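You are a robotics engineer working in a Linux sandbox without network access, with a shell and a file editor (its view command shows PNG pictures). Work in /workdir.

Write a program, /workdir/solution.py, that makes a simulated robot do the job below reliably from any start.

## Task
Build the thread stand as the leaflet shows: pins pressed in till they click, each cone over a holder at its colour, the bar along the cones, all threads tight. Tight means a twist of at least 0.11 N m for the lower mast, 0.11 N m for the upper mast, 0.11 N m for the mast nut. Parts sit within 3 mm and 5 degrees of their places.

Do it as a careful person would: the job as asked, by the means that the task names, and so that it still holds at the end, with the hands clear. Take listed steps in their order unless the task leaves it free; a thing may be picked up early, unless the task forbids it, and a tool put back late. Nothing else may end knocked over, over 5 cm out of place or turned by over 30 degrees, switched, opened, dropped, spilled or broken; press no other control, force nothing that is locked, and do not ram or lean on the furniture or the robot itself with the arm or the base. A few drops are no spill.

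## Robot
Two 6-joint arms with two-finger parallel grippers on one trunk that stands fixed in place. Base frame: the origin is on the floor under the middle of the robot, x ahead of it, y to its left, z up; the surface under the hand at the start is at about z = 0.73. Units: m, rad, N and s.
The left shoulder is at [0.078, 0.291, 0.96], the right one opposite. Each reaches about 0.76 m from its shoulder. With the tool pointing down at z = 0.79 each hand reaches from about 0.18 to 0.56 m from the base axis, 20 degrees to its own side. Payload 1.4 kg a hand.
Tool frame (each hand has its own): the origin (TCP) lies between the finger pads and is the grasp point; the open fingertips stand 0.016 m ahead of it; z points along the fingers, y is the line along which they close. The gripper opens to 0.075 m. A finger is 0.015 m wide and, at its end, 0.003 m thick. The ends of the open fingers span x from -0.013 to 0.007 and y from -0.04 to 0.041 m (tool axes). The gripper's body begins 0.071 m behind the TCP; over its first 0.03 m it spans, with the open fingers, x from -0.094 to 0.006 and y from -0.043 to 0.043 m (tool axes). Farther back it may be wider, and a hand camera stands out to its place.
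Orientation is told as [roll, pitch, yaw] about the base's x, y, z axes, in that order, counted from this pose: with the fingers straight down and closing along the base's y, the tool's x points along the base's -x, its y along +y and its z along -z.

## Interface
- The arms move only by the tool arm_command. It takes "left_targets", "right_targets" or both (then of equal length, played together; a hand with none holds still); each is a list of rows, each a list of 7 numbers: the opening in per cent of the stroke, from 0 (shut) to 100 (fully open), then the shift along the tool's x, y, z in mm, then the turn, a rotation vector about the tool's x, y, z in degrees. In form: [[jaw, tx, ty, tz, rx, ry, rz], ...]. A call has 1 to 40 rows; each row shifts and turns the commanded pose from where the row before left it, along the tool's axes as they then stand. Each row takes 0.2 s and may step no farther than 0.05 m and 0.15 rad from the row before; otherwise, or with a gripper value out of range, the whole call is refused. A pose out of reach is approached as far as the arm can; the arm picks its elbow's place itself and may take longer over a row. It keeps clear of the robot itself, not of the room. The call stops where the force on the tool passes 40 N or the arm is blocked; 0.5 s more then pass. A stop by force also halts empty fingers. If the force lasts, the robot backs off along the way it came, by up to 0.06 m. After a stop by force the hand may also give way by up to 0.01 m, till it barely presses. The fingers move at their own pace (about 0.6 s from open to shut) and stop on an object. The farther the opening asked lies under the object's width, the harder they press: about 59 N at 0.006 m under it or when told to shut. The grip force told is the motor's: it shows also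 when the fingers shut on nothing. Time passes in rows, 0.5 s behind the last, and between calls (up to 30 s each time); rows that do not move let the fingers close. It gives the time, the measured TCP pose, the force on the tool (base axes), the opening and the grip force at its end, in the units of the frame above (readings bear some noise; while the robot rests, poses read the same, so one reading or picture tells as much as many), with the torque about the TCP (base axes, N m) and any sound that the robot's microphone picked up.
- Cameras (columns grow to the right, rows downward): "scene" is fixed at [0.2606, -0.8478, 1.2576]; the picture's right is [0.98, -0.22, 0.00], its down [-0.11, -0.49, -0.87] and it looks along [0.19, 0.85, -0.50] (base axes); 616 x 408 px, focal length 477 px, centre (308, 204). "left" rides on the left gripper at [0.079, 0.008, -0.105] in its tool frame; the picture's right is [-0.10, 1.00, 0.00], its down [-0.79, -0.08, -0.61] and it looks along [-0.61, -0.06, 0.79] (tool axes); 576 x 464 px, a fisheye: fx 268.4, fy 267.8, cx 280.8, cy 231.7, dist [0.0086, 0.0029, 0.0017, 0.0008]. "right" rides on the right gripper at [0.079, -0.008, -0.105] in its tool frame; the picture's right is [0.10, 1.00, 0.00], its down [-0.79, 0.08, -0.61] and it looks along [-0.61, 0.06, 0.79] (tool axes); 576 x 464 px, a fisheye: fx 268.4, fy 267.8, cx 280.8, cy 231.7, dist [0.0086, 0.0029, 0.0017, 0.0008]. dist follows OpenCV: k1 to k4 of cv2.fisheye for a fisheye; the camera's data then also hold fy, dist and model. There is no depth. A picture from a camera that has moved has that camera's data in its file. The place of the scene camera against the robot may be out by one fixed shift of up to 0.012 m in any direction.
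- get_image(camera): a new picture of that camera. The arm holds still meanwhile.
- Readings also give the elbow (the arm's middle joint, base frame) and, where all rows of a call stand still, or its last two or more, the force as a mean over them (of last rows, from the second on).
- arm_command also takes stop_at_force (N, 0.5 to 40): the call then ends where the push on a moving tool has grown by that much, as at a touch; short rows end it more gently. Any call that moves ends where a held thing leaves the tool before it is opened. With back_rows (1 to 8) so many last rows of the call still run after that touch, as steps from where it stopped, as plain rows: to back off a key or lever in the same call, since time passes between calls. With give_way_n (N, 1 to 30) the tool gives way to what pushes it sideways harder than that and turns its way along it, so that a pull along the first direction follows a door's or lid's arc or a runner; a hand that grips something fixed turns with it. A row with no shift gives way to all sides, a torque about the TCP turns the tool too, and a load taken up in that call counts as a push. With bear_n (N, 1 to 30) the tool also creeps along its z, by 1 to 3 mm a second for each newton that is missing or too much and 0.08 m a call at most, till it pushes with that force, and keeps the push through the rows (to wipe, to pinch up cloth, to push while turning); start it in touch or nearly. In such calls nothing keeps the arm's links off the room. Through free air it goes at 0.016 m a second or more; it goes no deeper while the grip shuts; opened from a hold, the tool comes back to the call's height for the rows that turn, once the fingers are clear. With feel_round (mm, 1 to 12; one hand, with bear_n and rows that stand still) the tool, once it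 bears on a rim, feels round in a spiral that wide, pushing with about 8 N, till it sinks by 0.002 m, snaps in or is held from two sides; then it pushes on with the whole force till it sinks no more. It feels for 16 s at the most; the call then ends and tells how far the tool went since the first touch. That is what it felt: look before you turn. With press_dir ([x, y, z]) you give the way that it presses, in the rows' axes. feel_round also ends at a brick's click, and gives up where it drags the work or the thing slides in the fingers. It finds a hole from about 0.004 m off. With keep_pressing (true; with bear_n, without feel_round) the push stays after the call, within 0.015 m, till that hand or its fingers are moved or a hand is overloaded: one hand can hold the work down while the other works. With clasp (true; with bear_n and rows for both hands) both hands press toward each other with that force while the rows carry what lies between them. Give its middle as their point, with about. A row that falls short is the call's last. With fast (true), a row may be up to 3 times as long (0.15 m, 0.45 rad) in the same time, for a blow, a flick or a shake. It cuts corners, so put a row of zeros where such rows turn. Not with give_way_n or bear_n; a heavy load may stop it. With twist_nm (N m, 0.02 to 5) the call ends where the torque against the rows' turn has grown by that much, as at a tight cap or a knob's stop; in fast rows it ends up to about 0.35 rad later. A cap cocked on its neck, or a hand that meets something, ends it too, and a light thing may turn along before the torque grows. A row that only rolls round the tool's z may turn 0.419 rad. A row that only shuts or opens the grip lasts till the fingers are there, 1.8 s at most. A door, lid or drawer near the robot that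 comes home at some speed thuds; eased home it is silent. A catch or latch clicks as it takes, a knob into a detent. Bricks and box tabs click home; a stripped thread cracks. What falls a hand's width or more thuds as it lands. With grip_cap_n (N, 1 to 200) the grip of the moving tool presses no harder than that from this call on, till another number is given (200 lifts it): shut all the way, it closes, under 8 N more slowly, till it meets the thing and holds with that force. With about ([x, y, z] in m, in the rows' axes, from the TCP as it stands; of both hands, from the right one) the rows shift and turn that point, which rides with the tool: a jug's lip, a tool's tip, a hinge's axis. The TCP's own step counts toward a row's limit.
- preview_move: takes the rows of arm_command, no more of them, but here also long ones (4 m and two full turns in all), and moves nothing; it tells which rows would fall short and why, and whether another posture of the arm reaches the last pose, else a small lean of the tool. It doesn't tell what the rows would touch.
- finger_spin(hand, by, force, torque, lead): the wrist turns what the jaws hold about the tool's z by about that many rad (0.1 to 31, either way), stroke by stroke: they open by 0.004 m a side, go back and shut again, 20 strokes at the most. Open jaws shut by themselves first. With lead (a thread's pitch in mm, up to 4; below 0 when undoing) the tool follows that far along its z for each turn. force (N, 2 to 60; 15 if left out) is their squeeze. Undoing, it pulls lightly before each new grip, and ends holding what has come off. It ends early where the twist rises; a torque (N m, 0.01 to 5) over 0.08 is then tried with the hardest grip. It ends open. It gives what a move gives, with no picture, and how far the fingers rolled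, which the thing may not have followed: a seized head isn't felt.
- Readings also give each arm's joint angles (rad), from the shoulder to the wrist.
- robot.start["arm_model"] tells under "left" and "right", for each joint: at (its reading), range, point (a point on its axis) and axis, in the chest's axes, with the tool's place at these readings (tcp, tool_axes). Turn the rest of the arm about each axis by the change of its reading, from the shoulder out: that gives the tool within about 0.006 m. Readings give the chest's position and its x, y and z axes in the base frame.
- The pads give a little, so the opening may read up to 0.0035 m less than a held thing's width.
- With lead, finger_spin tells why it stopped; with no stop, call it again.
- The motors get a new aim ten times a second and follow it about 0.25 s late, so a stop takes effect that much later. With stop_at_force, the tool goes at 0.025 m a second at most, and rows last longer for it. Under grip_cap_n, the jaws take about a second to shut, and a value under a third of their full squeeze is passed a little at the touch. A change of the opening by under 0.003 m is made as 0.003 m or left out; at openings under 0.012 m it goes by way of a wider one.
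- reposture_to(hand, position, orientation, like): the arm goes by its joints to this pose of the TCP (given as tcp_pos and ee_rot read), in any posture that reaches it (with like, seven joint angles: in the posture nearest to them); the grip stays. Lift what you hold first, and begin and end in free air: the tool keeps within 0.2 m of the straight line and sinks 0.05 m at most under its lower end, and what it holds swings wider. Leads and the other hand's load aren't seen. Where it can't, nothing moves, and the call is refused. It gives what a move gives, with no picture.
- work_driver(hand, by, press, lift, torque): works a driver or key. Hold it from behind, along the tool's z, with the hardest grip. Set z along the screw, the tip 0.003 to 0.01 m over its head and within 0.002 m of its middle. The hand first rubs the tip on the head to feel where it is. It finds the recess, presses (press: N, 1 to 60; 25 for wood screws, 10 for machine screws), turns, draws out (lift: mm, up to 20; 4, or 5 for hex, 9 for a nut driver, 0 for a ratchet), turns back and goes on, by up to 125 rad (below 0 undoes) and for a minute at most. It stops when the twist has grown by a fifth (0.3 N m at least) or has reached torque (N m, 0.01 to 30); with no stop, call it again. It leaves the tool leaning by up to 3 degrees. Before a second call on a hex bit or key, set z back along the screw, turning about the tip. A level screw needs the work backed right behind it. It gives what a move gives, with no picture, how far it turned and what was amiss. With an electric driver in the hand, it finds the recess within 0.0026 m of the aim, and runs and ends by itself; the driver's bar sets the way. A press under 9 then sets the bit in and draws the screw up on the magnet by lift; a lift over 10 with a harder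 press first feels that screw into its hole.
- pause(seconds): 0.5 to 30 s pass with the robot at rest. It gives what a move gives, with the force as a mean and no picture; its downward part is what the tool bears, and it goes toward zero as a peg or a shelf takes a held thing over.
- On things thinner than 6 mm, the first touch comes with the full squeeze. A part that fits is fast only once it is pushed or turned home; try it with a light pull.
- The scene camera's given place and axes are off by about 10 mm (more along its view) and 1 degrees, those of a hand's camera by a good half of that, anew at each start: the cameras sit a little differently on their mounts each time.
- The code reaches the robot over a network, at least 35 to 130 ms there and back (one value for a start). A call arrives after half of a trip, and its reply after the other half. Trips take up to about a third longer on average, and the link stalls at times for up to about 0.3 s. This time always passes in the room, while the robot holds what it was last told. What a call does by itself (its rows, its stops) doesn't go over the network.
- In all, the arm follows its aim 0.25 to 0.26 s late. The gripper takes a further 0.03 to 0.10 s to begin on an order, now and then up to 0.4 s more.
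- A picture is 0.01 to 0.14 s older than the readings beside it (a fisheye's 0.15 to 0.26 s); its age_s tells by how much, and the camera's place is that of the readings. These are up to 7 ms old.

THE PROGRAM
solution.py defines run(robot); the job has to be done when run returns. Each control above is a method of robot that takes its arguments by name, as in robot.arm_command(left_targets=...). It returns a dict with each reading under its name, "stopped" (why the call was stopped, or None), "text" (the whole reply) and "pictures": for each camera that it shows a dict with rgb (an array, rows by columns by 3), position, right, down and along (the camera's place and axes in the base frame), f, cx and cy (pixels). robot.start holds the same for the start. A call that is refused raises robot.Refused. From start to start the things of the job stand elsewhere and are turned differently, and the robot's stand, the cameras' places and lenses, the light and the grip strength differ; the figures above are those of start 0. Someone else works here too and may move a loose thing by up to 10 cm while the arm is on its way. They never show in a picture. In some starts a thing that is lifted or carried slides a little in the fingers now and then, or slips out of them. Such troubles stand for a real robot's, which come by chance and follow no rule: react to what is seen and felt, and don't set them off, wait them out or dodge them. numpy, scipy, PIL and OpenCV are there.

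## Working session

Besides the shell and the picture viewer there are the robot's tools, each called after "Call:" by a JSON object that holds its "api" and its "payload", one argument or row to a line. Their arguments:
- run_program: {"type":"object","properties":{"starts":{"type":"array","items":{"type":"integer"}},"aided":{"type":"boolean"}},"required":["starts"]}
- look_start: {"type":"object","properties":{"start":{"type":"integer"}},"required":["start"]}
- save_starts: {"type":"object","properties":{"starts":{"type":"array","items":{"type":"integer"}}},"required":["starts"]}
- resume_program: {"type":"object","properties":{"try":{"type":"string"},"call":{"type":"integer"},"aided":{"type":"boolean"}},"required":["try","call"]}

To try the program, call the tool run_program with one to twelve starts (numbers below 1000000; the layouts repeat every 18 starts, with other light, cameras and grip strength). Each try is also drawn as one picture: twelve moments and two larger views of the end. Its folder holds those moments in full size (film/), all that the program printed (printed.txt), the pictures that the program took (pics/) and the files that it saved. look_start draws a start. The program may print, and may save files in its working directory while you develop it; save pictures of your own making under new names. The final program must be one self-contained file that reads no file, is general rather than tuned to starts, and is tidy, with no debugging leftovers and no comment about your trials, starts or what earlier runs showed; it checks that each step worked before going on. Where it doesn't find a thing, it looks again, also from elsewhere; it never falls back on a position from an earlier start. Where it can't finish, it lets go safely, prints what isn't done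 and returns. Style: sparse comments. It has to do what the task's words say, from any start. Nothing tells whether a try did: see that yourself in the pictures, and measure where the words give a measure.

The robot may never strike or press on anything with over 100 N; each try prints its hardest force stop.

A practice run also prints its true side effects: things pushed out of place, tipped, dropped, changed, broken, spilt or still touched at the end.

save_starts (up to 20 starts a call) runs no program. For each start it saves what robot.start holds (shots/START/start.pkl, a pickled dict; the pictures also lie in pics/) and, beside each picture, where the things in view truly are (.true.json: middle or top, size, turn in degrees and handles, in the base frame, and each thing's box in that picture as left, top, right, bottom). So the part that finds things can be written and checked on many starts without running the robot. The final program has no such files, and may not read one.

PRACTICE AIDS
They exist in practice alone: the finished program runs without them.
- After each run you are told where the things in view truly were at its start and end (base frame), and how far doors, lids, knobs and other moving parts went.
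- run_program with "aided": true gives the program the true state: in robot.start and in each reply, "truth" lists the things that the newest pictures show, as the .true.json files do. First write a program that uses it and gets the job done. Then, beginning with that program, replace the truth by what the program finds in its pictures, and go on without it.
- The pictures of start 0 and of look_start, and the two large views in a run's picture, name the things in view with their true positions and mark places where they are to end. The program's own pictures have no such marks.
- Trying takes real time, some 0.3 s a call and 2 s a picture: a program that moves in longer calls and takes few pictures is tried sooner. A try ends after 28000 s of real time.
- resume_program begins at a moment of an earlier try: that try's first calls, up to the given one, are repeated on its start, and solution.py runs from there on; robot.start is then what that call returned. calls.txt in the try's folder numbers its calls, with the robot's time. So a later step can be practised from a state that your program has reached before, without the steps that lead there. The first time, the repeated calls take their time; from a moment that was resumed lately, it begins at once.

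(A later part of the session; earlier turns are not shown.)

```bash
cd /workdir && cat src/40_arm.py
```

```text
# ---------------------------------------------------------------- the arms

STROKE = 0.075
STRAIGHT = 0.3
REACH = np.array([0.5, 0.45, 0.4, 0.22, 0.18, 0.1])
STIFFNESS = np.array([80, 80, 80, 10, 10, 10])
# The robot rounds the steps of a row; given in these units, they add up to a known aim.
GRAIN = np.repeat([0.0001, 0.01 * DEG], 3)
FRICTION = np.array([4, 10.5, 7.5, 7, 7.5, 6.5]) / 1000
APEX = np.array([(0.0036, -0.0404, 0.016), (0.0036, 0.0404, 0.016)])


class Calibration:
    """Where a hand and its camera truly are, given the joint readings."""
    # joint offsets, sag under gravity, play of the first two joints, arm's foot, flange, camera
    SIGMA = np.r_[[0.015] * 3, [0.035] * 3, 0.0005, 0.001, 0.002, 0.0005, 0.002, [0.003] * 3, [0.015] * 3,
                  [0.0006] * 3, [0.004] * 3, [0.005] * 3, [0.009] * 3]
    MEAN = np.r_[[0] * 6, 0.0005, 0.001, 0.001, 0.002, 0.005, [0] * 18]

    def __init__(self, kin, lens, mount):
        self.kin, self.lens, self.nominal, self.tips = kin, lens, mount, None
        self.set(self.MEAN)

    def set(self, x):
        self.x = x
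        self.foot = shift(*self.kin.foot) @ twist(x[11:17]) @ shift(*-self.kin.foot)
        self.flange, self.mount = twist(x[17:23]), self.nominal @ twist(x[23:29])

    def terms(self, q, way):
        """How the first eleven parameters turn each joint."""
        T, P, A = self.kin.chain(q)
        weights = [(1.5, (P[1] + P[2]) / 2), (1.0, (P[2] + P[3]) / 2), (1.55, (P[4] + T[:3, 3]) * 0.5)]
        load = [sum(9.81 * m * (A[j, 1] * (c - P[j])[0] - A[j, 0] * (c - P[j])[1]) for m, c in weights[j - 1:])
                for j in (1, 2, 3)]
        M = np.eye(6, 11)
        M[[1, 2, 3], [6, 7, 8]] = load
        M[0, 9], M[1, 10] = -way, math.tanh(load[0] / 0.3)
        return M

    def tool(self, q, way=0.0):
        return self.foot @ self.kin.fk(q + self.terms(q, way) @ self.x[:11]) @ self.flange

    def camera(self, q, way):
        """The camera's pose, and how it moves with the parameters (a twist in the base frame)."""
        M = self.terms(q, way)
        T, P, A = self.kin.chain(q + M @ self.x[:11])
        T = self.foot @ T @ self.flange
        J = np.hstack([np.vstack([np.cross(P, A).T, A.T]) @ M, adjoint(shift(*self.kin.foot)),
                       adjoint(T), adjoint(T @ self.mount)])
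        return T @ self.mount, J


def calibrate(arms, sightings):
    """Fits the arms' errors to their fingertips and to sightings of the base; those of a group saw it in one place."""
    groups = sorted({s.group for s in sightings})
    places = {s.group: s.view.T @ s.seen for s in sightings}
    places = {g: flat(*T[:2, 3], yaw_of(T)) for g, T in places.items()}
    n = len(Calibration.SIGMA)
    for _ in range(8):
        size = n * len(arms) + 3 * len(groups)
        H, b = np.eye(size), np.zeros(size)
        for k, arm in enumerate(arms):
            cal, own = arm.cal, np.arange(n) + n * k
            H[own, own] = cal.SIGMA ** -2
            b[own] = (cal.MEAN - cal.x) / cal.SIGMA ** 2
            if cal.tips is not None:
                pixels = [cal.lens.pixels(tf(inv(cal.mount @ twist(d)), APEX)).ravel()
                          for d in np.vstack([np.zeros(6), 1e-5 * np.eye(6)])]
                J = (np.array(pixels[1:]) - pixels[0]).T / 1e-5
                H[np.ix_(own[23:], own[23:])] += J.T @ J / 0.5 ** 2
                b[own[23:]] += J.T @ (cal.tips.ravel() - pixels[0]) / 0.5 ** 2
        for s in sightings:
            arm, B = s.view.arm, places[s.group]
            camera, J = arm.cal.camera(s.view.q, s.view.way)
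            r = untwist(inv(s.seen) @ inv(camera) @ B)
            J = np.hstack([adjoint(inv(B)) @ J, -np.eye(6)[:, [0, 1, 5]]])
            own = np.r_[np.arange(n) + n * arms.index(arm), np.arange(3) + n * len(arms) + 3 * groups.index(s.group)]
            s.misfit = r @ s.weight @ r
            W = s.weight / (1 + s.misfit / 20)
            H[np.ix_(own, own)] += J.T @ W @ J
            b[own] += J.T @ W @ r
        step = np.linalg.solve(H, b)
        for k, arm in enumerate(arms):
            arm.cal.set(arm.cal.x + step[n * k:n * k + n])
        for g, move in zip(groups, step[n * len(arms):].reshape(-1, 3)):
            places[g] = places[g] @ flat(*move, z=0)
    return places


class Sighting:
    """Where the base lay in one picture."""

    def __init__(self, view, fit, group):
        self.view, self.seen, self.group, self.misfit = view, inv(view.T) @ fit.T, group, 0.0
        cov = 2 * np.linalg.inv(fit.info + np.eye(6)) + camera_doubt(view, fit.T, 0.0006, 0.002)
        self.weight = np.linalg.inv(cov)


class Arm:
    def __init__(self, robot, name):
        start = robot.start
        self.robot, self.name = robot, name
        self.kin = Kinematics(start["arm_model"][name], np.array(start["chest position"]))
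        self.q, self.way = self.kin.q0, 0.0
        self.read(start)
        lens = View(start["pictures"][name])
        self.cal = Calibration(self.kin, lens, inv(self.reading) @ lens.T)
        self.command, self.adrift, self.jaw = self.reading, True, STROKE
        self.bias, self.friction = np.zeros(6), FRICTION
        self.held, self.grip = None, None

    def read(self, reply):
        def get(key):
            return np.array(reply[f"{self.name}_{key}"])
        self.reading = pose(Rot.from_euler("xyz", get("ee_rot")).as_matrix() @ DOWN, get("tcp_pos"))
        q, coarse = self.kin.ik(self.reading), get("joint angles")[[0, 1, 3, 4, 5, 6]]
        if q is None or np.abs(q - coarse).max() > 0.01:
            q = coarse
        self.way = float(np.clip(self.way + (q[0] - self.q[0]) / 0.002, -1, 1))
        self.q, self.force, self.moment = q, get("contact_force"), get("moment")
        self.width, self.squeeze = float(get("grip_width")), float(get("grip_force"))
        self.text, self.stopped = reply["text"], reply["stopped"]

    @property
    def T(self):
        return self.cal.tool(self.q, self.way)

    def bearing(self, p):
        return math.atan2(p[1] - self.kin.foot[1], p[0] - self.kin.foot[0])

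    def span(self, p):
        return norm((p - self.kin.foot)[:2])

    def balls(self, Q, width=None, load=True):
        """Spheres that fill the arm, the hand and what it holds, for some postures."""
        Q = np.atleast_2d(Q)
        T, P, _ = self.kin.chain(Q + self.cal.terms(Q[len(Q) // 2], 0) @ self.cal.x[:11])
        hand = hand_balls(max(self.width, self.jaw) if width is None else width, self.cal.mount)
        if self.held and load:
            hand = np.vstack([hand, np.c_[tf(self.grip, self.held.shape.balls[:, :3]), self.held.shape.balls[:, 3]]])
        links = [(P[:, j] + s * (P[:, j + 1] - P[:, j]))[:, None] for j, parts in ((1, 4), (2, 6), (3, 2))
                 for s in np.arange(1, parts + 1) / parts]
        X = np.concatenate([*links, hand[:, :3] @ T[:, :3, :3].transpose(0, 2, 1) + T[:, None, :3, 3]], 1)
        return tf(self.cal.foot, X), np.r_[[0.045] * len(links), hand[:, 3]]

    def solve(self, T, margin=0.03):
        """The joint readings at which the hand truly has the pose T."""
        aim = T
        for _ in range(3):
            q = self.kin.ik(aim)
            if q is None:
                if aim is not T:
                    return None
                aim = self.reading @ inv(self.T) @ T
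                continue
            aim = T @ inv(self.cal.tool(q, self.way)) @ self.kin.fk(q)
        return self.kin.ik(aim, margin)

    def play(self, poses, jaws=None, **options):
        """Commands these poses, a row each. Tells whether all rows ran."""
        jaws = [self.jaw] * len(poses) if jaws is None else jaws
        for first in range(0, len(poses), 40):
            aim, rows = self.command, []
            for T, jaw in zip(poses[first:first + 40], jaws[first:]):
                step = np.round(untwist(inv(aim) @ T) / GRAIN) * GRAIN
                aim = aim @ twist(step)
                rows.append([float(np.clip(jaw / STROKE * 100, 0, 100)), *map(float, step[:3] * 1000),
                             *map(float, step[3:] / DEG)])
            try:
                self.read(self.robot.arm_command(**{self.name + "_targets": rows}, **options))
            except self.robot.Refused as refusal:
                raise Trouble(f"a move of the {self.name} arm was refused: {refusal}") from refusal
            self.command, self.jaw = aim, jaw
            ran, lost = not self.stopped and "out of reach" not in self.text, "left the tool" in self.text
            if not ran:
                self.command, self.adrift = self.reading, True
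                if "now the measured one" not in self.text and not lost:
                    self.realign()
            if lost:
                self.read(self.robot.pause(seconds=0.5))
            if self.held and not self.jaw and self.width < 0.0035:
                part, self.held = self.held, None
                raise Slip(part)
            if not ran:
                return False
        return True

    def realign(self):
        """Makes the robot's aim known again: rows count from it, and a stop leaves it only near the reading."""
        T = self.reading
        angles = Rot.from_matrix(T[:3, :3] @ DOWN).as_euler("xyz")
        try:
            self.read(self.robot.reposture_to(hand=self.name, position=T[:3, 3].tolist(), orientation=angles.tolist(),
                                              like=np.insert(self.q, 2, 0).tolist()))
            self.command, self.adrift = T, False
        except self.robot.Refused:
            rows = [[self.jaw / STROKE * 100, 0, 0, -0.5, 0, 0, 0]] * 4
            self.read(self.robot.arm_command(**{self.name + "_targets": rows}, stop_at_force=0.5))
            self.command = self.reading
            dev_note(self, "reposture refused")  #dev

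    def steps(self, waypoints, pace):
        """Postures from the present one through the waypoints, a row apart, easing out at the end."""
        path = [self.q]
        for q in waypoints:
            T = self.kin.fk(np.linspace(path[-1], q, 9))
            moves = np.array([untwist(inv(a) @ b) for a, b in zip(T, T[1:])])
            size = 8 * max(norm(moves[:, :3], axis=1).max() / pace, norm(moves[:, 3:], axis=1).max() / min(0.135, 5 * pace))
            path += list(np.linspace(path[-1], q, int(size) + 2)[1:]) + [q] * int(size > 3 and q is not waypoints[-1])
        last = path.pop()
        if np.abs(last - path[-1]) @ REACH > 0.006:
            path += [path[-1] + share * (last - path[-1]) for share in (0.55, 0.85)]
        return np.array(path + [last])

    def lead(self, path, slack=0.002):
        """The commands for a path: each joint that has to move is led by what friction holds it back."""
        commands, way = [], np.zeros(6)
        far = np.abs(path[-1] - path[0]) + np.ptp(path, axis=0) > 2 * slack
        for k in range(1, len(path)):
            ahead = path[min(k + 1, len(path) - 1)] - path[k - 1]
            way = np.where(far & (np.abs(ahead) > 1e-4), np.sign(ahead), way)
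            commands.append(path[k] + self.bias + way * self.friction)
        return np.array(commands), way

    def learn(self, command, way, moved):
        """Notes how far the joints have stayed behind their commands."""
        way = np.where((way == 0) & (np.abs(moved) > 0.003), np.sign(moved), way)
        lag = command - self.q - self.bias
        news = np.where(way == 0, (lag - np.clip(lag, -self.friction, self.friction)) / 2,
                        np.where(np.abs(moved) > 0.002, lag - way * self.friction, 0.003 * way))
        self.bias = np.clip(self.bias + 0.45 * news, -0.04, 0.04)
        self.friction = np.clip(self.friction + 0.15 * news * way, 0.3 * FRICTION, 2 * FRICTION)

    def rows_to(self, commands):
        poses = [self.command]
        low = np.maximum(self.kin.limit[:, 0] + 0.005, [-9, -9, STRAIGHT, -9, -9, -9])
        for T in self.kin.fk(np.clip(commands, low, self.kin.limit[:, 1] - 0.005)):
            step = untwist(inv(poses[-1]) @ T)
            n = int(max(norm(step[:3]) / 0.049, norm(step[3:]) / 0.148)) + 1
            poses += [poses[-1] @ twist(step * k / n) for k in range(1, n)] + [T]
        return poses[1:]

    def follow(self, waypoints, pace=0.035, learn=True, push=None, **options):
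        """Moves through some postures. push is a point of the tool and a force that it exerts meanwhile."""
        path = self.steps(waypoints, pace)
        commands, way = self.lead(path)
        if push:
            commands += [self.strain(q, *push) for q in path[1:]]
        poses = self.rows_to(commands)
        ran = self.play(poses + poses[-1:], **options)
        dev_lag(self, path, commands, way, ran, learn and not push)  #dev
        if ran and learn and not push:
            self.learn(commands[-1], way, self.q - path[0])
        return ran

    def postures(self, poses):
        path = [self.solve(T, 0.01) for T in poses]
        if any(q is None for q in path):
            raise Trouble(f"a move is out of the {self.name} arm's reach")
        return path

    def slide(self, T, pace=0.012, **options):
        """Moves the hand in a straight line."""
        start = self.T
        step = untwist(inv(start) @ T)
        n = int(max(norm(step[:3]) / 0.02, norm(step[3:]) / 0.1)) + 1
        return self.follow(self.postures([start @ twist(step * k / n) for k in range(1, n + 1)]), pace, **options)

    def settle(self, T, tolerance=0.001, point=(0, 0, 0), tries=6, upright=0.4):
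        """Nudges the joints till a point of the tool is where the pose T puts it; height counts less."""
        goal, scale = tf(T, point), np.array([1, 1, upright, 0.06, 0.06, 0.04])
        for attempt in range(tries + 1):
            now = self.T
            error = np.r_[goal - tf(now, point), untwist(T @ inv(now))[3:]] * scale
            if norm(error) < tolerance or attempt == tries:
                break
            _, P, A = self.kin.chain(self.q)
            J = np.vstack([np.cross(A, tf(now, point) - P).T, A.T]) * scale[:, None]
            best = (np.inf, None)
            for mask in range(1, 64):
                use = np.array([mask >> j & 1 for j in range(6)], bool)
                dq = np.zeros(6)
                dq[use] = np.linalg.lstsq(J[:, use], error, rcond=None)[0]
                cost = norm(error - J @ dq) ** 2 + norm(J[:, use] * 0.0025) ** 2
                if cost < best[0] and np.abs(dq[use]).min() > 0.002 and np.abs(dq).max() < 0.15:
                    best = (cost, dq)
            if best[1] is None or not self.follow([self.q + best[1]]):
                break
        return norm(error)

    def strain(self, q, point, force):
        """How far the commands have to lie beyond q for a point of the tool to exert this force."""
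        T, P, A = self.kin.chain(q)
        return np.cross(A, tf(T, point) - P) @ force / STIFFNESS

    def bear(self, T, point, force, rows=3):
        """Exerts a force at the pose T without the soft joints giving way sideways."""
        q = self.postures([T])[0]
        goal = q + self.bias + self.strain(q, point, force)
        start = self.kin.ik(self.command)
        return self.play(self.rows_to([*np.linspace(goal if start is None else start, goal, rows + 1)[1:], goal]))

    def set_jaw(self, width):
        """Takes the push off the joints, then opens or shuts the fingers."""
        poses = self.rows_to([self.q + self.bias] * 2)
        self.play(poses + poses[-1:] * 2, [self.jaw] * len(poses) + [width] * 2)
```

```bash
cd /workdir && cat dev/aid.py dev/build.py dev/rep.py
```

```text
import pickle, os, time, sys
np.set_printoptions(precision=2,suppress=True,linewidth=200)
MM=np.r_[[1e3]*3,[1/DEG]*3]
class Proxy:
    """counts calls, keeps the truth"""
    def __init__(s,robot,n=0): s.r=robot; s.n=n; s.start=robot.start; s.Refused=robot.Refused; s.truth=robot.start.get('truth',[]); s.last=None; s.known={}
    def __getattr__(s,k):
        f=getattr(s.r,k)
        def g(**kw):
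            s.n+=1; d=f(**kw); s.last=d
            with open('log.txt','a') as fh: fh.write(f"#{s.n} {k} "+str({a:(b if not a.endswith('targets') else len(b)) for a,b in kw.items()})+' '+(extra(d['text']) if k!='get_image' else '')+'\n')
            if (d.get('stopped') and 'torque grew' not in d['text']) or 'out of reach' in d['text']: print('#',s.n,extra(d['text'])[:260])
            if d.get('pictures'):
                s.truth=d.get('truth',[]); names={t['name'] for t in s.truth}
                s.known.update({(t['name'],tuple(t['centre'])):t for t in s.truth})
            if 'heard' in d['text'] and 'snap' not in d['text']: print('#',s.n,extra(d['text'])[:260])
            return d
        return g
def extra(text):
    keep=[l for l in text.split('\n') if not l.startswith(('left_','right_','chest','clock','left joints','right joints','stops so far'))]
    return ' | '.join(keep)
SH={'spool pin':PIN,'lower mast':LOWER,'upper mast':UPPER,'cone holder':HOLDER,'thread guide bar':BAR}
def truth_things(start):
    import json
    out=[]
    for t in start:
        n=t['name']; sh=CONE if 'thread cone' in n else Base() if 'base' in n else SH.get(n)
        if sh is None: continue
        out.append(Thing(n,sh,flat(*t['centre'][:2],t['yaw']*DEG,t['foot_top_z'][0])))
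    return out
def aided_world(w,layout=None):
    w.things=truth_things(layout or w.robot.start['truth'])
    w.base=[t for t in w.things if 'base' in t.name][0]; w.base.shape.order=COLOURS
    P=np.array([t.p for t in w.things if t.shape is PIN]); d=P[P[:,1].argmax()]-P[P[:,1].argmin()]
    w.things.append(Thing('pin rack',PIN_RACK,flat(*P.mean(0)[:2],math.atan2(d[1],d[0]))))
    P=np.array([t.p for t in w.things if t.shape in(LOWER,UPPER)]); d=P[1]-P[0]
    w.things.append(Thing('mast rack',MAST_RACK,flat(*P.mean(0)[:2],math.atan2(d[1],d[0]))))
    w.things.append(Thing('leaflet',Block(.1,.3,0,.22),flat(w.base.p[0]+.22,w.base.p[1]+.02)))
def regauge(w,B0):
    G=w.base.T@inv(B0); w.gauge=G
    for t in w.things:
        if t is not w.base: t.T=G@t.T
def overlay(view,items,name,scale=3,crop=None):
    im=cv2.resize(np.clip(view.img*1.3,0,255).astype(np.uint8)[...,::-1],None,fx=scale,fy=scale,interpolation=cv2.INTER_CUBIC)
    for k,s in enumerate(items):
        for u,v in s.uv: cv2.circle(im,(int((u+.5)*scale),int((v+.5)*scale)),1,[(0,255,0),(0,0,255),(255,0,255),(0,255,255)][k%4],-1)
    if crop is not None:
        u,v=view.project(np.array(crop)); u=int(np.clip(u*scale,288,im.shape[1]-288)); v=int(np.clip(v*scale,232,im.shape[0]-232)); im=im[v-232:v+232,u-288:u+288]
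    cv2.imwrite(name,im)
def checkpoint(w,name):
    r=w.robot; w.robot=None
    for a in w.arms: a.robot=None
    ims=[]
    class P(pickle.Pickler):
        def persistent_id(s,o):
            if isinstance(o,(Lathe,Tinted)):
                for k,v in globals().items():
                    if v is o: return 'G'+k
            if isinstance(o,np.ndarray) and o.size>100000 and o.dtype!=np.uint8: return 'N'
            if isinstance(o,type) and o.__name__ in globals() and globals()[o.__name__] is o and o.__module__==Thing.__module__: return 'G'+o.__name__
    with open(name+'.ck','wb') as f: P(f).dump((w.__dict__,r.n))
    w.robot=r
    for a in w.arms: a.robot=r
    print('checkpoint',name,'call',r.n,'real %.0f cpu %.0f'%(time.time()-T00,time.process_time()))
def restore(robot,path,cls):
    class U(pickle.Unpickler):
        def persistent_load(s,i): return None if i=='N' else globals()[i[1:]]
    d,n=U(open(path,'rb')).load(); w=cls.__new__(cls); w.__dict__.update(d); w.robot=Proxy(robot,n)
    for a in w.arms:
        a.robot=w.robot
        if not hasattr(a,'bias'): a.bias,a.friction,a.adrift=np.zeros(6),FRICTION,True
    for v in [s.view for s in w.sightings]+w.earlier: revive(v)
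    return w
def true_of(w,name,near):
    L=[t for t in w.robot.truth if t['name']==name]
    if not L: return None
    return min(L,key=lambda t:norm(np.array(t['centre'])-near))
def st(a,tag): print(tag,'#',a.robot.n,a.T[:3,3]*1e3,'F',a.force,'w %.1f %.0f'%(a.width*1e3,a.squeeze),extra(a.text)[:200] if not a.stopped else '')

T00=time.time(); OVER=True
def fmt(x):
    if isinstance(x,(float,np.floating)): return '%.2f'%x
    return str(x)
def dev_note(w,*a): print('  #%d'%w.robot.n,*map(fmt,a))
def dev_fit(w,tag,thing,view,fit):
    tr=[t for t in w.robot.truth if t['name']==thing.name]
    tr=min(tr,key=lambda t:norm(np.array(t['centre'])-thing.p)) if tr else None
    print('  #%d'%w.robot.n,tag,thing.name,untwist(inv(thing.T)@fit.T)*MM,'score %.2f n %d share %.2f'%(fit.score,fit.count,fit.share),tr and (tr['centre'][:2],tr['foot_top_z'][0],tr['yaw'],tr['tilt']) or '')
    if OVER:
        os.makedirs('o',exist_ok=True); overlay(view,fit.sights(fit.T),'o/%03d_%s.jpg'%(w.robot.n,tag.split()[0]),2)
def hull_of(things):
    P=np.vstack([tf(t.T,t.shape.balls[:,:3])[:,:2] for t in things]); return cv2.convexHull(P.astype(np.float32))
def dev_steps(w,first=0,last=99):
    for k,step in enumerate(w.steps()):
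        if first<=k<=last:
            dev_mark(w,f's{k}',step[0]); w.persist(w.mount,*step)
def dev_mark(w,name,*a):
    print('\nMARK',name,*a,'t=%.0f'%(w.robot.last or {}).get('clock',0),end=' ')
    S=w.sightings
    if name[0]=='s': w.sightings=[]
    checkpoint(w,name); w.sightings=S
def dev_trouble(w):
    import traceback
    print('   at',' < '.join('%s:%d'%(f.name,f.lineno) for f in traceback.extract_tb(sys.exc_info()[2])[::-1]),'#',w.robot.n)
    w.robot.get_image(camera='scene')
    print('   truth',[(t['name'],t['centre'],t['tilt']) for t in w.robot.truth if t['tilt']>2])
    S=w.sightings; w.sightings=[] if w.ground is not None else S; checkpoint(w,'t%d'%w.robot.n); w.sightings=S
def revive(v):
    rows, cols = np.indices(v.rgb.shape[:2])
    v.inside = np.hypot(cols - v.c[0], rows - v.c[1]) < 280
    v.inside[:3] = v.inside[-3:] = v.inside[:, :3] = v.inside[:, -3:] = False
    v.gain = 170 / max(np.percentile(v.rgb[v.inside], 90), 30)
    for k in ('img','slopes','tinted'): v.__dict__.pop(k,None)
def dump(obj,name):
    class P(pickle.Pickler):
        def persistent_id(s,o):
            if isinstance(o,(Lathe,Tinted)):
                for k,v in globals().items():
                    if v is o: return 'G'+k
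            if isinstance(o,Proxy) or isinstance(o,np.ndarray) and o.size>100000 and o.dtype!=np.uint8: return 'N'
            if isinstance(o,type) and o.__name__ in globals() and globals()[o.__name__] is o and o.__module__==Thing.__module__: return 'G'+o.__name__
    with open(name,'wb') as f: P(f).dump(obj)
def undump(path):
    class U(pickle.Unpickler):
        def persistent_load(s,i): return None if i=='N' else globals()[i[1:]]
    return U(open(path,'rb')).load()
def dev_found(w,thing,score):
    tr=[t for t in getattr(w.robot,'known',{}).values() if t['name']==thing.name]
    e=min([norm(np.array(t['centre'][:2])-thing.p[:2]) for t in tr]+[9.999])
    print('   ',thing.name[:9],'%.2f'%score,thing.p*1e3//1,'%.0f'%(e*1e3),end=';')
import builtins
class Quiet:
    """keeps the tool's reply short: everything goes to log.out"""
    f=None
def print(*a,**k):
    if Quiet.f is None: Quiet.f=open('out.txt','a') if LIVE else sys.stdout
    builtins.print(*a,**{**k,"file":Quiet.f,"flush":True})
    if LIVE and a and str(a[0]).startswith(('Trouble','Giving','Not fit','The thread','The hands')): builtins.print(*a)
LIVE=sys.argv[0].endswith(('solution.py','robot_link.py'))

def dev_lag(a,path,commands,way,ran,learn):
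    load=a.cal.terms(a.q,0)[[1,2,3],[6,7,8]]
    with open('lag.pk','ab') as f: pickle.dump(dict(n=a.robot.n,arm=a.name,q0=path[0],goal=path[-1],q=a.q,cmd=commands[-1],way=way,ran=ran,learn=learn,load=load,held=a.held and a.held.name,lag=np.array([a.bias+a.friction,a.bias-a.friction]),F=a.force,rows=len(commands),by=sys._getframe(2).f_code.co_name,p=a.T[:3,3]),f)
import sys,glob
parts=sorted(glob.glob('/workdir/src/*.py'))
txt=''.join(open(p).read() for p in parts).rstrip()+'\n'
if len(sys.argv)==1: txt=''.join(l for l in txt.splitlines(True) if not l.rstrip().endswith('#dev'))
for extra in sys.argv[1:]: txt+='\n\n'+open('/workdir/dev/'+extra).read()
open('/workdir/solution.py','w').write(txt); compile(txt,'solution.py','exec')
"""short report of runs: python3 dev/rep.py 036"""
import sys,glob,re,collections
for d in sorted(sum((glob.glob(f'/workdir/runs/{a}*') for a in sys.argv[1:]),[])):
    L=open(d+'/out.txt').read().split('\n'); stage='-'; pecks=collections.OrderedDict(); out=[]; low=[]; left=[]; turns=[]; press=[]
    for l in L:
        if l.startswith('MARK'): stage=l.split()[1]
        if ' peck ' in l: pecks[stage]=pecks.get(stage,0)+1
        if l.startswith(('Trouble','Giving','Not fit','The hands')) or l.startswith('# '): out.append(stage+' '+l[:170])
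        m=re.search(r"missing (\[.*\])",l)
        if m and m.group(1)!='[]': out.append(stage+' missing '+m.group(1)[:100])
        m=re.search(r"#(\d+) (sight|held|left|side|again) .*?([a-z]+) \[[^\]]*\] score ([\d.]+)",l)
        if m and float(m.group(4))<(.36 if m.group(2)!='held' else .3): low.append('%s:%s-%s%s'%(m.group(1),m.group(2),m.group(3),m.group(4)[1:]))
        m=re.search(r"stroke ([-\d.]+) ([\d.]+) False",l)
        if m: turns.append(stage+':'+m.group(2))
        m=re.search(r" press (\d+)",l)
        if m and int(m.group(1))>14: press.append(stage+':'+m.group(1))
    print(d.split('/')[-1],'pecks',{k:v for k,v in pecks.items() if v>1},'aside',sum(' aside ' in l for l in L),'stops',*turns,'press',*press)
    if low: print('   low',*low)
    for o in out[:14]: print('   ',o)
```

```bash
cd /workdir && grep -h " press " runs/048_start15[678]/out.txt | head -70; sed -n 1,120p src/20_shapes.py | grep -n "SEATS\|HOLDS\|THREADED" ; grep -n "SEATS =" -A14 src/20_shapes.py; grep -n "HOLDS =" -A12 src/20_shapes.py
```

```text
  #141 press 9 [-1.77  2.87  9.61] [ 1.6 -0.8  6. ]
  #142 press 12 [-2.85  4.31  6.14] [-5.   3.1 10.3]
  #143 press 14 [-3.17  5.08  1.67] [ 1.1 -1.1 11.5]
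  #166 press 9 [-0.32  0.66 10.78] [1.1 0.1 7.4]
  #167 press 12 [-0.35  0.95  8.69] [-2.7  3.7 10.3]
  #168 press 14 [-0.65  1.1   3.7 ] [-1.9  3.6 12.8]
  #196 press 9 [-0.31  0.49 10.75] [-2.9  2.2  6.9]
  #197 press 12 [-0.33  1.02  8.77] [ 1.7 -0.4 11.7]
  #198 press 14 [-0.67  1.18  4.47] [-0.6  0.9 12.5]
  #216 press 9 [-0.35  0.77 11.  ] [ 1.1 -1.5  6.4]
  #217 press 12 [-0.36  1.14  8.7 ] [ 0.9 -0.8 11.6]
  #218 press 14 [-0.84  1.81  4.73] [-0.4 -1.5 12.3]
  #172 press 9 [-1.8  -0.27 12.02] [1.7 0.1 7.4]
  #173 press 12 [-3.67 -0.66  8.21] [ 0.3  0.2 10.4]
  #174 press 14 [-4.3  -0.06  3.19] [ 3.5  0.2 11.9]
  #194 press 9 [-0.82  2.65  9.49] [ 2.6 -2.2  8.6]
  #195 press 12 [-1.53  3.48  3.92] [-0.1 -0.1 13.2]
  #214 press 9 [-0.88  0.67 10.21] [-3.6  3.   7.5]
  #215 press 12 [-1.48  1.18  5.13] [ 0.8 -0.1 10. ]
  #246 press 9 [-1.74  0.28 11.29] [ 0.8 -0.5  8.1]
  #247 press 12 [-2.41  0.19  8.99] [-2.8  2.1 11.6]
  #248 press 14 [-2.35  0.3   4.8 ] [ 2.9 -1.4 13.3]
  #213 press 9 [-3.32  0.14 13.37] [1.6 1.3 7.2]
  #214 press 12 [-4.77 -0.25  8.27] [2.4 0.1 7.7]
  #215 press 14 [-5.62 -0.27  2.47] [ 1.8  0.6 12.2]
  #236 press 9 [-0.69  1.01  9.13] [-5.1  6.4  7.8]
  #237 press 12 [ 1.01 -1.2  10.56] [ 0.7 -0.3  2.3]
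  #238 press 14 [ 1.28 -1.41  6.56] [ 1.1 -0.7  1.8]
  #259 press 9 [ 0.36 -0.08 10.59] [ 0.9 -1.4  6.8]
  #260 press 12 [0.18 0.09 8.87] [-1.2  1.9 10.5]
  #261 press 14 [0.08 0.51 4.42] [-4.6  4.3 12.3]
  #282 press 9 [-1.55  0.75 10.92] [ 3.2 -1.6 10. ]
  #283 press 12 [-1.1   1.05 10.62] [-0.4 -0.4 12.3]
  #284 press 14 [-1.23  0.94 10.35] [-0.3  1.1 15. ]
  #285 press 16 [-1.34  1.   10.14] [-1.6  1.1 15.6]
  #286 press 18 [-1.36  1.02  9.94] [-1.6  0.8 17.3]
  #287 press 21 [ 2.65 -1.42  8.62] [-1.7  1.4 19. ]
  #300 press 9 [-20.44  13.28  -7.65] [ 0.3 -0.9  1.6]
  #301 press 12 [-20.42  12.87 -23.22] [ 1.2 -1.4  6.7]
  #302 press 14 [ -3.49   4.2  -35.45] [-1.   0.7  8.4]
  #303 press 16 [-12.7    9.41 -56.81] [-3.2  1.4  8.8]
  #304 press 18 [-12.39   9.82 -57.51] [-1.2  0.8 18.8]
  #305 press 21 [-13.12  10.27 -57.93] [-4.8  1.3 21.7]
  #378 press 9 [-0.52 -0.41 10.3 ] [-2.  -0.3  6.6]
  #379 press 12 [-0.82 -0.76  3.94] [ 1.6  1.6 10.6]
179:SEATS = {PIN: [Seat(x, PLATE - 0.012, PLATE, 0.0016) for x in STATIONS],
180-         LOWER: [Seat(0, BOSS, BOSS + 0.012, 0.0022)],
181-         UPPER: [Seat(0, MAST_JOINT, MAST_JOINT + 0.012, 0.0022)],
182-         HOLDER: [Seat(x, PLATE, PLATE + 0.068, 0.0018) for x in STATIONS],
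183-         CONE: [Seat(x, PLATE, PLATE + 0.068, 0.006) for x in STATIONS],
184-         BAR: [Seat(0, MAST_TOP, MAST_TOP + 0.026, 0.0014)],
185-         NUT: [Seat(0, MAST_TOP + 0.012, MAST_TOP + 0.026, 0.0022)]}
186-
187-# What is on the table: name, shape, paint, number.
188-Kind = namedtuple("Kind", "name shape paint count")
189-KINDS = {kind.name: kind for kind in [
190-    *(Kind(f"{colour} thread cone", CONE, colour, 1) for colour in COLOURS),
191-    Kind("thread guide bar", BAR, "yellow", 1), Kind("pin block", PIN_RACK, "wood", 1),
192-    Kind("peg board", MAST_RACK, "wood", 1), Kind("lower mast", LOWER, "dark", 1),
193-    Kind("upper mast", UPPER, "steel", 1), Kind("spool pin", PIN, "steel", 4),
172:HOLDS = {PIN: Hold(0.056, 0, 0.026, 0.008), LOWER: Hold(0.082, 0, 0.04, 0.018), UPPER: Hold(0.064, 0, 0.04, 0.018),
173-         HOLDER: Hold(0.022, 0, 0.066, 0.041), CONE: Hold(0.074, 0, 0.074, 0.047), NUT: Hold(0.0185, 0, 0.05, 0.028),
174-         BAR: Hold(0.0195, 0.04, 0.042, 0.018), EDGEWISE: Hold(0.024, 0.02, 0.03, 0.012)}
175-
176-# Where parts go, in the leaflet's order: the foot's place in the base's frame, the height at which the part
177-# meets its mate, and the play there.
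178-Seat = namedtuple("Seat", "x z entry play")
179-SEATS = {PIN: [Seat(x, PLATE - 0.012, PLATE, 0.0016) for x in STATIONS],
180-         LOWER: [Seat(0, BOSS, BOSS + 0.012, 0.0022)],
181-         UPPER: [Seat(0, MAST_JOINT, MAST_JOINT + 0.012, 0.0022)],
182-         HOLDER: [Seat(x, PLATE, PLATE + 0.068, 0.0018) for x in STATIONS],
183-         CONE: [Seat(x, PLATE, PLATE + 0.068, 0.006) for x in STATIONS],
184-         BAR: [Seat(0, MAST_TOP, MAST_TOP + 0.026, 0.0014)],
```

```bash
cd /workdir && for d in runs/036* runs/037* runs/044* runs/048*; do echo -n "$(basename $d):$(grep -c 'snap' $d/log.txt) "; done; echo; grep -h "heard" runs/04[48]*/log.txt | sed 's/.*heard/heard/' | cut -c1-60 | sort | uniq -c; cat src/72_fallen.py
```

```text
036_start115:4 036_start125:4 037_start126:4 037_start127:4 037_start128:4 037_start129:4 037_start130:4 037_start131:4 044_start152:4 044_start153:4 044_start154:1 044_start155:3 048_start156:4 048_start157:4 048_start158:4 048_start159:0 048_start160:4 048_start161:4 048_start162:0 048_start163:4 
     34 heard: snap
      2 heard: snap | stopped in row 4 (left hand): the arm was bloc
      7 heard: thud


# ---------------------------------------------------------------- parts that have fallen

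# The giving hand's pose, how the part is turned about its axis for the taking hand, and that hand's grip.
Pass = namedtuple("Pass", "merit giving turn grip")
ASIDE = 0.05


def grasp_heights(shape):
    if shape in (CONE, *FAST):
        return np.linspace(0.012 + 0.01 * (shape is CONE), HOLDS[shape].height + 0.012 * (shape is not CONE), 4)
    return [shape.height / 2 if isinstance(shape, Lathe) else HOLDS[shape].height]


def ways_to_take(arm, thing):
    """Grasps on a fallen part with their costs. Shutting, the fingers turn a part that lies askew to them."""
    shape, (way, pitch) = thing.shape, attitude(thing)
    round_part = isinstance(shape, Lathe)
    on_end = round_part and abs(thing.T[2, 2]) > 0.95
    leans = [(arm.bearing(thing.p) + turn * DEG, pitch) for turn in range(-90, 91, 15)] if on_end else \
        [(way, pitch), (way + math.pi, -pitch)]
    swerves = [(0, 0)] if on_end or not round_part else \
        itertools.product((0, -0.25, 0.25, -0.5, 0.5, -0.8, 0.8), (0, -0.15, 0.15, -0.3, 0.3, -0.5, 0.5))
    for (askew, roll), (heading, lean), height, (spare, cost) in itertools.product(
            swerves, leans, grasp_heights(shape), ((0.02, 0), (0.04, 0.15), (0.009, 0.4))):
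        radius = shape.radius_at(height) if round_part else shape.y
        depth, gape = radius if round_part and not on_end else height, min(2 * radius + spare, 0.074)
        pivot, aside = tf(thing.T, height * UP), abs(wrap(heading + askew - arm.bearing(thing.middle)))
        if aside > 2.1 or arm.span(pivot) > 0.74 or 0.0035 + gape / 2 * abs(math.sin(roll)) > depth \
                or gape * math.cos(askew) < 2 * radius + 0.008 + 0.012 * abs(askew):
            continue
        R = rotv([0, 0, heading + askew]) @ rotv([0, lean, 0]) @ rotv([0, 0, roll])
        T, tips = pose(R, pivot - height * R[:, 2]), hand_balls(gape, np.eye(4))[:10]
        for tilt in np.arange(-0.6, 0.9, 0.12):
            hand = T @ inv(nominal_grip(shape, tilt + lean, height))
            hand = raised(hand, max(pivot[2] - depth + 0.0025 - (tf(hand, tips[:, :3])[:, 2] - tips[:, 3]).min(), 0))
            if arm.kin.ik(hand) is not None:
                yield Plan(-cost - 0.15 * aside - abs(askew) - abs(roll) - 0.3 * abs(tilt - 0.2),
                           arm, thing, inv(hand) @ T, T, gape), (arm, round(tilt + lean, 2), height)


def hands_gap(giver, taker, widths, between):
    """How near two hands come while one goes for a part in the other, and the other then lets go and leaves."""
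    gaps = []
    for own, out, back in ((widths[0], 0, 1), (widths[0] + 0.016, 1, 0)):
        X, Y = hand_balls(own, giver.cal.mount), hand_balls(widths[back], taker.cal.mount)
        P = np.array([tf(shift(0, 0, out * s) @ between @ shift(0, 0, -back * s), Y[:, :3]) for s in np.linspace(0, ASIDE, 5)])
        gaps.append(apart((P, Y[:, 3]), ([X[:, :3]], X[:, 3])).min())
    return min(gaps)


class Retriever(Handler):
    def footing(self, arm, thing, grip):
        """The merit of setting upright a part that is held so: a slender one on its mate, any other on the table."""
        if abs(tilt_of(grip)) > 1.7:
            return -np.inf
        if thing.shape in FAST:
            seat = self.pending[1] if self.pending and self.pending[0] == thing.name else SEATS[thing.shape][0]
            return self.placing(arm, thing, grip, seated(self.base.T, seat), hover(thing.shape, seat))[0]
        best = -np.inf
        for spot in itertools.islice(self.free_spots(thing, arm.kin.foot * (1, 0.7, 0) + (0.33, 0, 0)), 0, 60, 2):
            best = max(best, self.placing(arm, thing, grip, spot, 0.03)[0])
            if best > 0.6:
                break
        return best

    def meeting(self, giver, thing, grip, wanted):
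        """The best way to pass a part to the other hand, in one of the wanted grips (each given with a merit)."""
        taker, shape, rng = self.other(giver), thing.shape, np.random.default_rng(3)
        widths, side = (HOLDS[shape].across, HOLDS[shape].gape), np.sign(giver.kin.foot[1])
        options = [(merit + min(gap / 0.02, 1) - 1, turn, new) for merit, new in wanted
                   for turn in [flat(0, 0, k * 30 * DEG, 0) for k in range(12)]
                   for gap in [hands_gap(giver, taker, widths, grip @ turn @ inv(new))] if gap > 0.004]
        places = [tool_pose(rng.uniform((0.33, -0.1, 0.88), (0.46, 0.1, 1.02)), -side * rng.uniform(-0.3, 1.7), rng.uniform(0, 1.5))
                  @ flat(0, 0, rng.normal(0, 0.7), 0) for _ in range(500 * bool(options))]
        places = sorted((T for T in places if giver.kin.ik(T, 0.25) is not None), key=lambda T: T[2, 3])
        rooms = [self.room(arm, [thing], alone=True, width=widths[1], load=False) for arm in (giver, taker)]
        for merit, turn, new in sorted(options, key=lambda option: -option[0])[:12]:
            for giving in places:
                taking = giving @ grip @ turn @ inv(new)
                if taker.kin.ik(taking, 0.25) is None:
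                    continue
                Q = [[room.arm.solve(T @ shift(0, 0, -s), 0.12) for s in (0, ASIDE)] for room, T in zip(rooms, (giving, taking))]
                if any(q is None for pair in Q for q in pair) or min(room.clearance(q).min() for room, q in zip(rooms, Q)) < 0.03 \
                        or rooms[0].solids.distance(tf(giving @ grip, shape.balls[:, :3])).min() < 0.03:
                    continue
                own, others = giver.balls(Q[0][0], load=False), taker.balls(Q[1][0], load=False)
                if min(apart(own, others)[0, :12].min(), apart(others, own)[0, :12].min()) > 0.04:
                    return Pass(merit, giving, turn, new)
        return Pass(-np.inf, None, None, None)

    def sequel(self, arm, thing, grip, memo):
        """The merit of setting upright a part that is held so, and the passes from hand to hand that it takes."""
        shape, other = thing.shape, self.other(arm)
        direct = -np.inf if shape in FAST else self.footing(arm, thing, grip)
        if direct > 0 or shape is EDGEWISE:
            return direct, []
        for hand in self.arms:
            if hand not in memo:
                grips = [nominal_grip(shape, tilt) for tilt in TILTS]
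                memo[hand] = [(merit, g) for g in grips for merit in [self.footing(hand, thing, g) - 0.3 * tilt_of(g)] if merit > -9]
        once = self.meeting(arm, thing, grip, memo[other])
        if once.merit > -0.3:
            return once.merit - 0.3, [once]
        if (other, arm) not in memo:
            grips = [nominal_grip(shape, tilt, grasp_heights(shape)[0]) for tilt in (-2.3, 2.3)]
            memo[other, arm] = [(self.meeting(other, thing, g, memo[arm]), g) for g in grips]
        twice = [(first.merit - 0.9, [first, second]) for second, g in memo[other, arm] if second.merit > -9
                 for first in [self.meeting(arm, thing, grip, [(second.merit, g)])]]
        return max((direct, []), (once.merit - 0.3, [once]), *twice, key=lambda option: option[0])

    def rescue(self, thing):
        """The best way to take a fallen part so that it can then be set upright."""
        best, memo, rooms = NO_PLAN, {}, {}
        guises = [thing] + [thing.reversed(0)] * (thing.shape is PIN)
        ways = [way for arm in self.arms if not arm.held for guise in guises for way in ways_to_take(arm, guise)]
        for plan, key in sorted(ways, key=lambda way: -way[0].merit):
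            if plan.merit + 1 + memo.get(key, 0.6) < best.merit + 0.1:
                continue
            if (plan.arm, plan.gape) not in rooms:
                rooms[plan.arm, plan.gape] = self.room(plan.arm, alone=True, width=plan.gape)
            merit = plan.merit + self.reach(rooms[plan.arm, plan.gape], raised(plan.T @ inv(plan.grip), 0.003), clear_height(thing.shape))
            if merit + 0.6 > best.merit:
                if key not in memo:
                    memo[key] = min(self.sequel(plan.arm, thing, plan.grip, memo)[0], 0.6)
                if merit + memo[key] > best.merit:
                    best = plan._replace(merit=merit + memo[key], thing=thing)
        return best

    def pass_over(self, giver, way):
        """Passes the held part to the other hand."""
        taker, thing = self.other(giver), giver.held
        self.visit(giver, way.giving)
        giver.grip, taker.jaw = giver.grip @ way.turn, HOLDS[thing.shape].gape
        ready = giver.T @ giver.grip @ inv(way.grip) @ shift(0, 0, -ASIDE)
        self.go(taker, taker.solve(ready))
        view = self.look(taker)
        A = adjoint(inv(giver.grip))
        fits = [Fit([view], [thing], thing.T, A @ spread(*[slack] * 3, *[turn] * 3) @ A.T) for slack, turn in ((0.002, 0.03), (0.005, 0.15))]
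        fit = fits[int(fits[1].score > fits[0].score + 0.1)]
        dev_fit(self, "passed", thing, view, fit)  #dev
        if fit.score > 0.4:
            thing.T = fit.T @ flat(0, 0, -untwist(inv(thing.T) @ fit.T)[5], 0)
        try:
            self.close_on(taker, thing, way.grip, shift(0, 0, -0.006))
        except Trouble:
            taker.slide(ready)
            raise
        giver.held = None
        giver.set_jaw(min(giver.width + 0.018, STROKE))
        giver.slide(giver.T @ shift(0, 0, -ASIDE))
        self.rest(giver)
        return taker

    def take_up(self, thing):
        """Gets a fallen part into a hand that can set it upright."""
        if thing not in (self.left.held, self.right.held):
            plan = self.rescue(thing)
            dev_note(self, "rescue", thing.name, plan.merit, plan.arm and (plan.arm.name, tilt_of(plan.grip), inv(plan.grip)[:3, 3] * 1000, plan.gape, plan.grip[:3, 1]))  #dev
            if plan.arm is None:
                raise Trouble(f"the fallen {thing.name} can't be taken")
            self.pick(plan)
        arm = self.left if self.left.held is thing else self.right
        merit, passes = self.sequel(arm, thing, arm.grip, {})
        dev_note(self, "passes", merit, [(tilt_of(way.grip), way.giving[:3, 3]) for way in passes if way.giving is not None])  #dev
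        if merit == -np.inf:
            self.lay_down(arm)
            raise Trouble(f"the {thing.name} can't be set upright")
        for way in passes:
            arm = self.pass_over(arm, way)
        thing.fallen, thing.under = thing.shape not in FAST, []
        return arm

    def lay_down(self, arm):
        """Lets go of a part that can't be stood up, just over a free bit of the table."""
        thing = arm.held
        room = self.room(arm, alone=True)
        for spot, tilt in itertools.product(self.free_spots(thing, arm.T[:3, 3]), (0.2, 0.6, -0.2)):
            T = tool_pose(spot[:3, 3], arm.bearing(spot[:3, 3]), tilt)
            T = raised(T, max(TABLE + 0.008 - tf(T @ arm.grip, thing.shape.balls[:, :3])[:, 2].min(), 0.02))
            if self.reach(room, T, 0.03) > 0:
                self.visit(arm, raised(T, 0.03))
                arm.slide(T)
                return self.release(arm)
        raise Trouble(f"there is no free spot for the {thing.name}")

    def empty_hands(self):
        for arm in self.arms:
            if arm.held and arm.held.fallen:
                self.lay_down(arm)
            elif arm.held:
                self.set_aside(arm.held, arm.T[:3, 3])

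    def tidy(self):
        """Stands up what has fallen and takes down what has landed on other things; slender parts wait for their turn."""
        held = (self.left.held, self.right.held)
        loose = [t for t in self.things if t.shape in HOLDS and t.shape not in FAST and t.seat is None]
        for thing in sorted(loose, key=lambda t: t not in held):
            if thing.fallen:
                self.take_up(thing)
            if thing.fallen or thing.p[2] > TABLE + 0.008 and thing not in held and not self.on_mate(thing):
                self.set_aside(thing, (thing.p + self.handy()) / 2)
```

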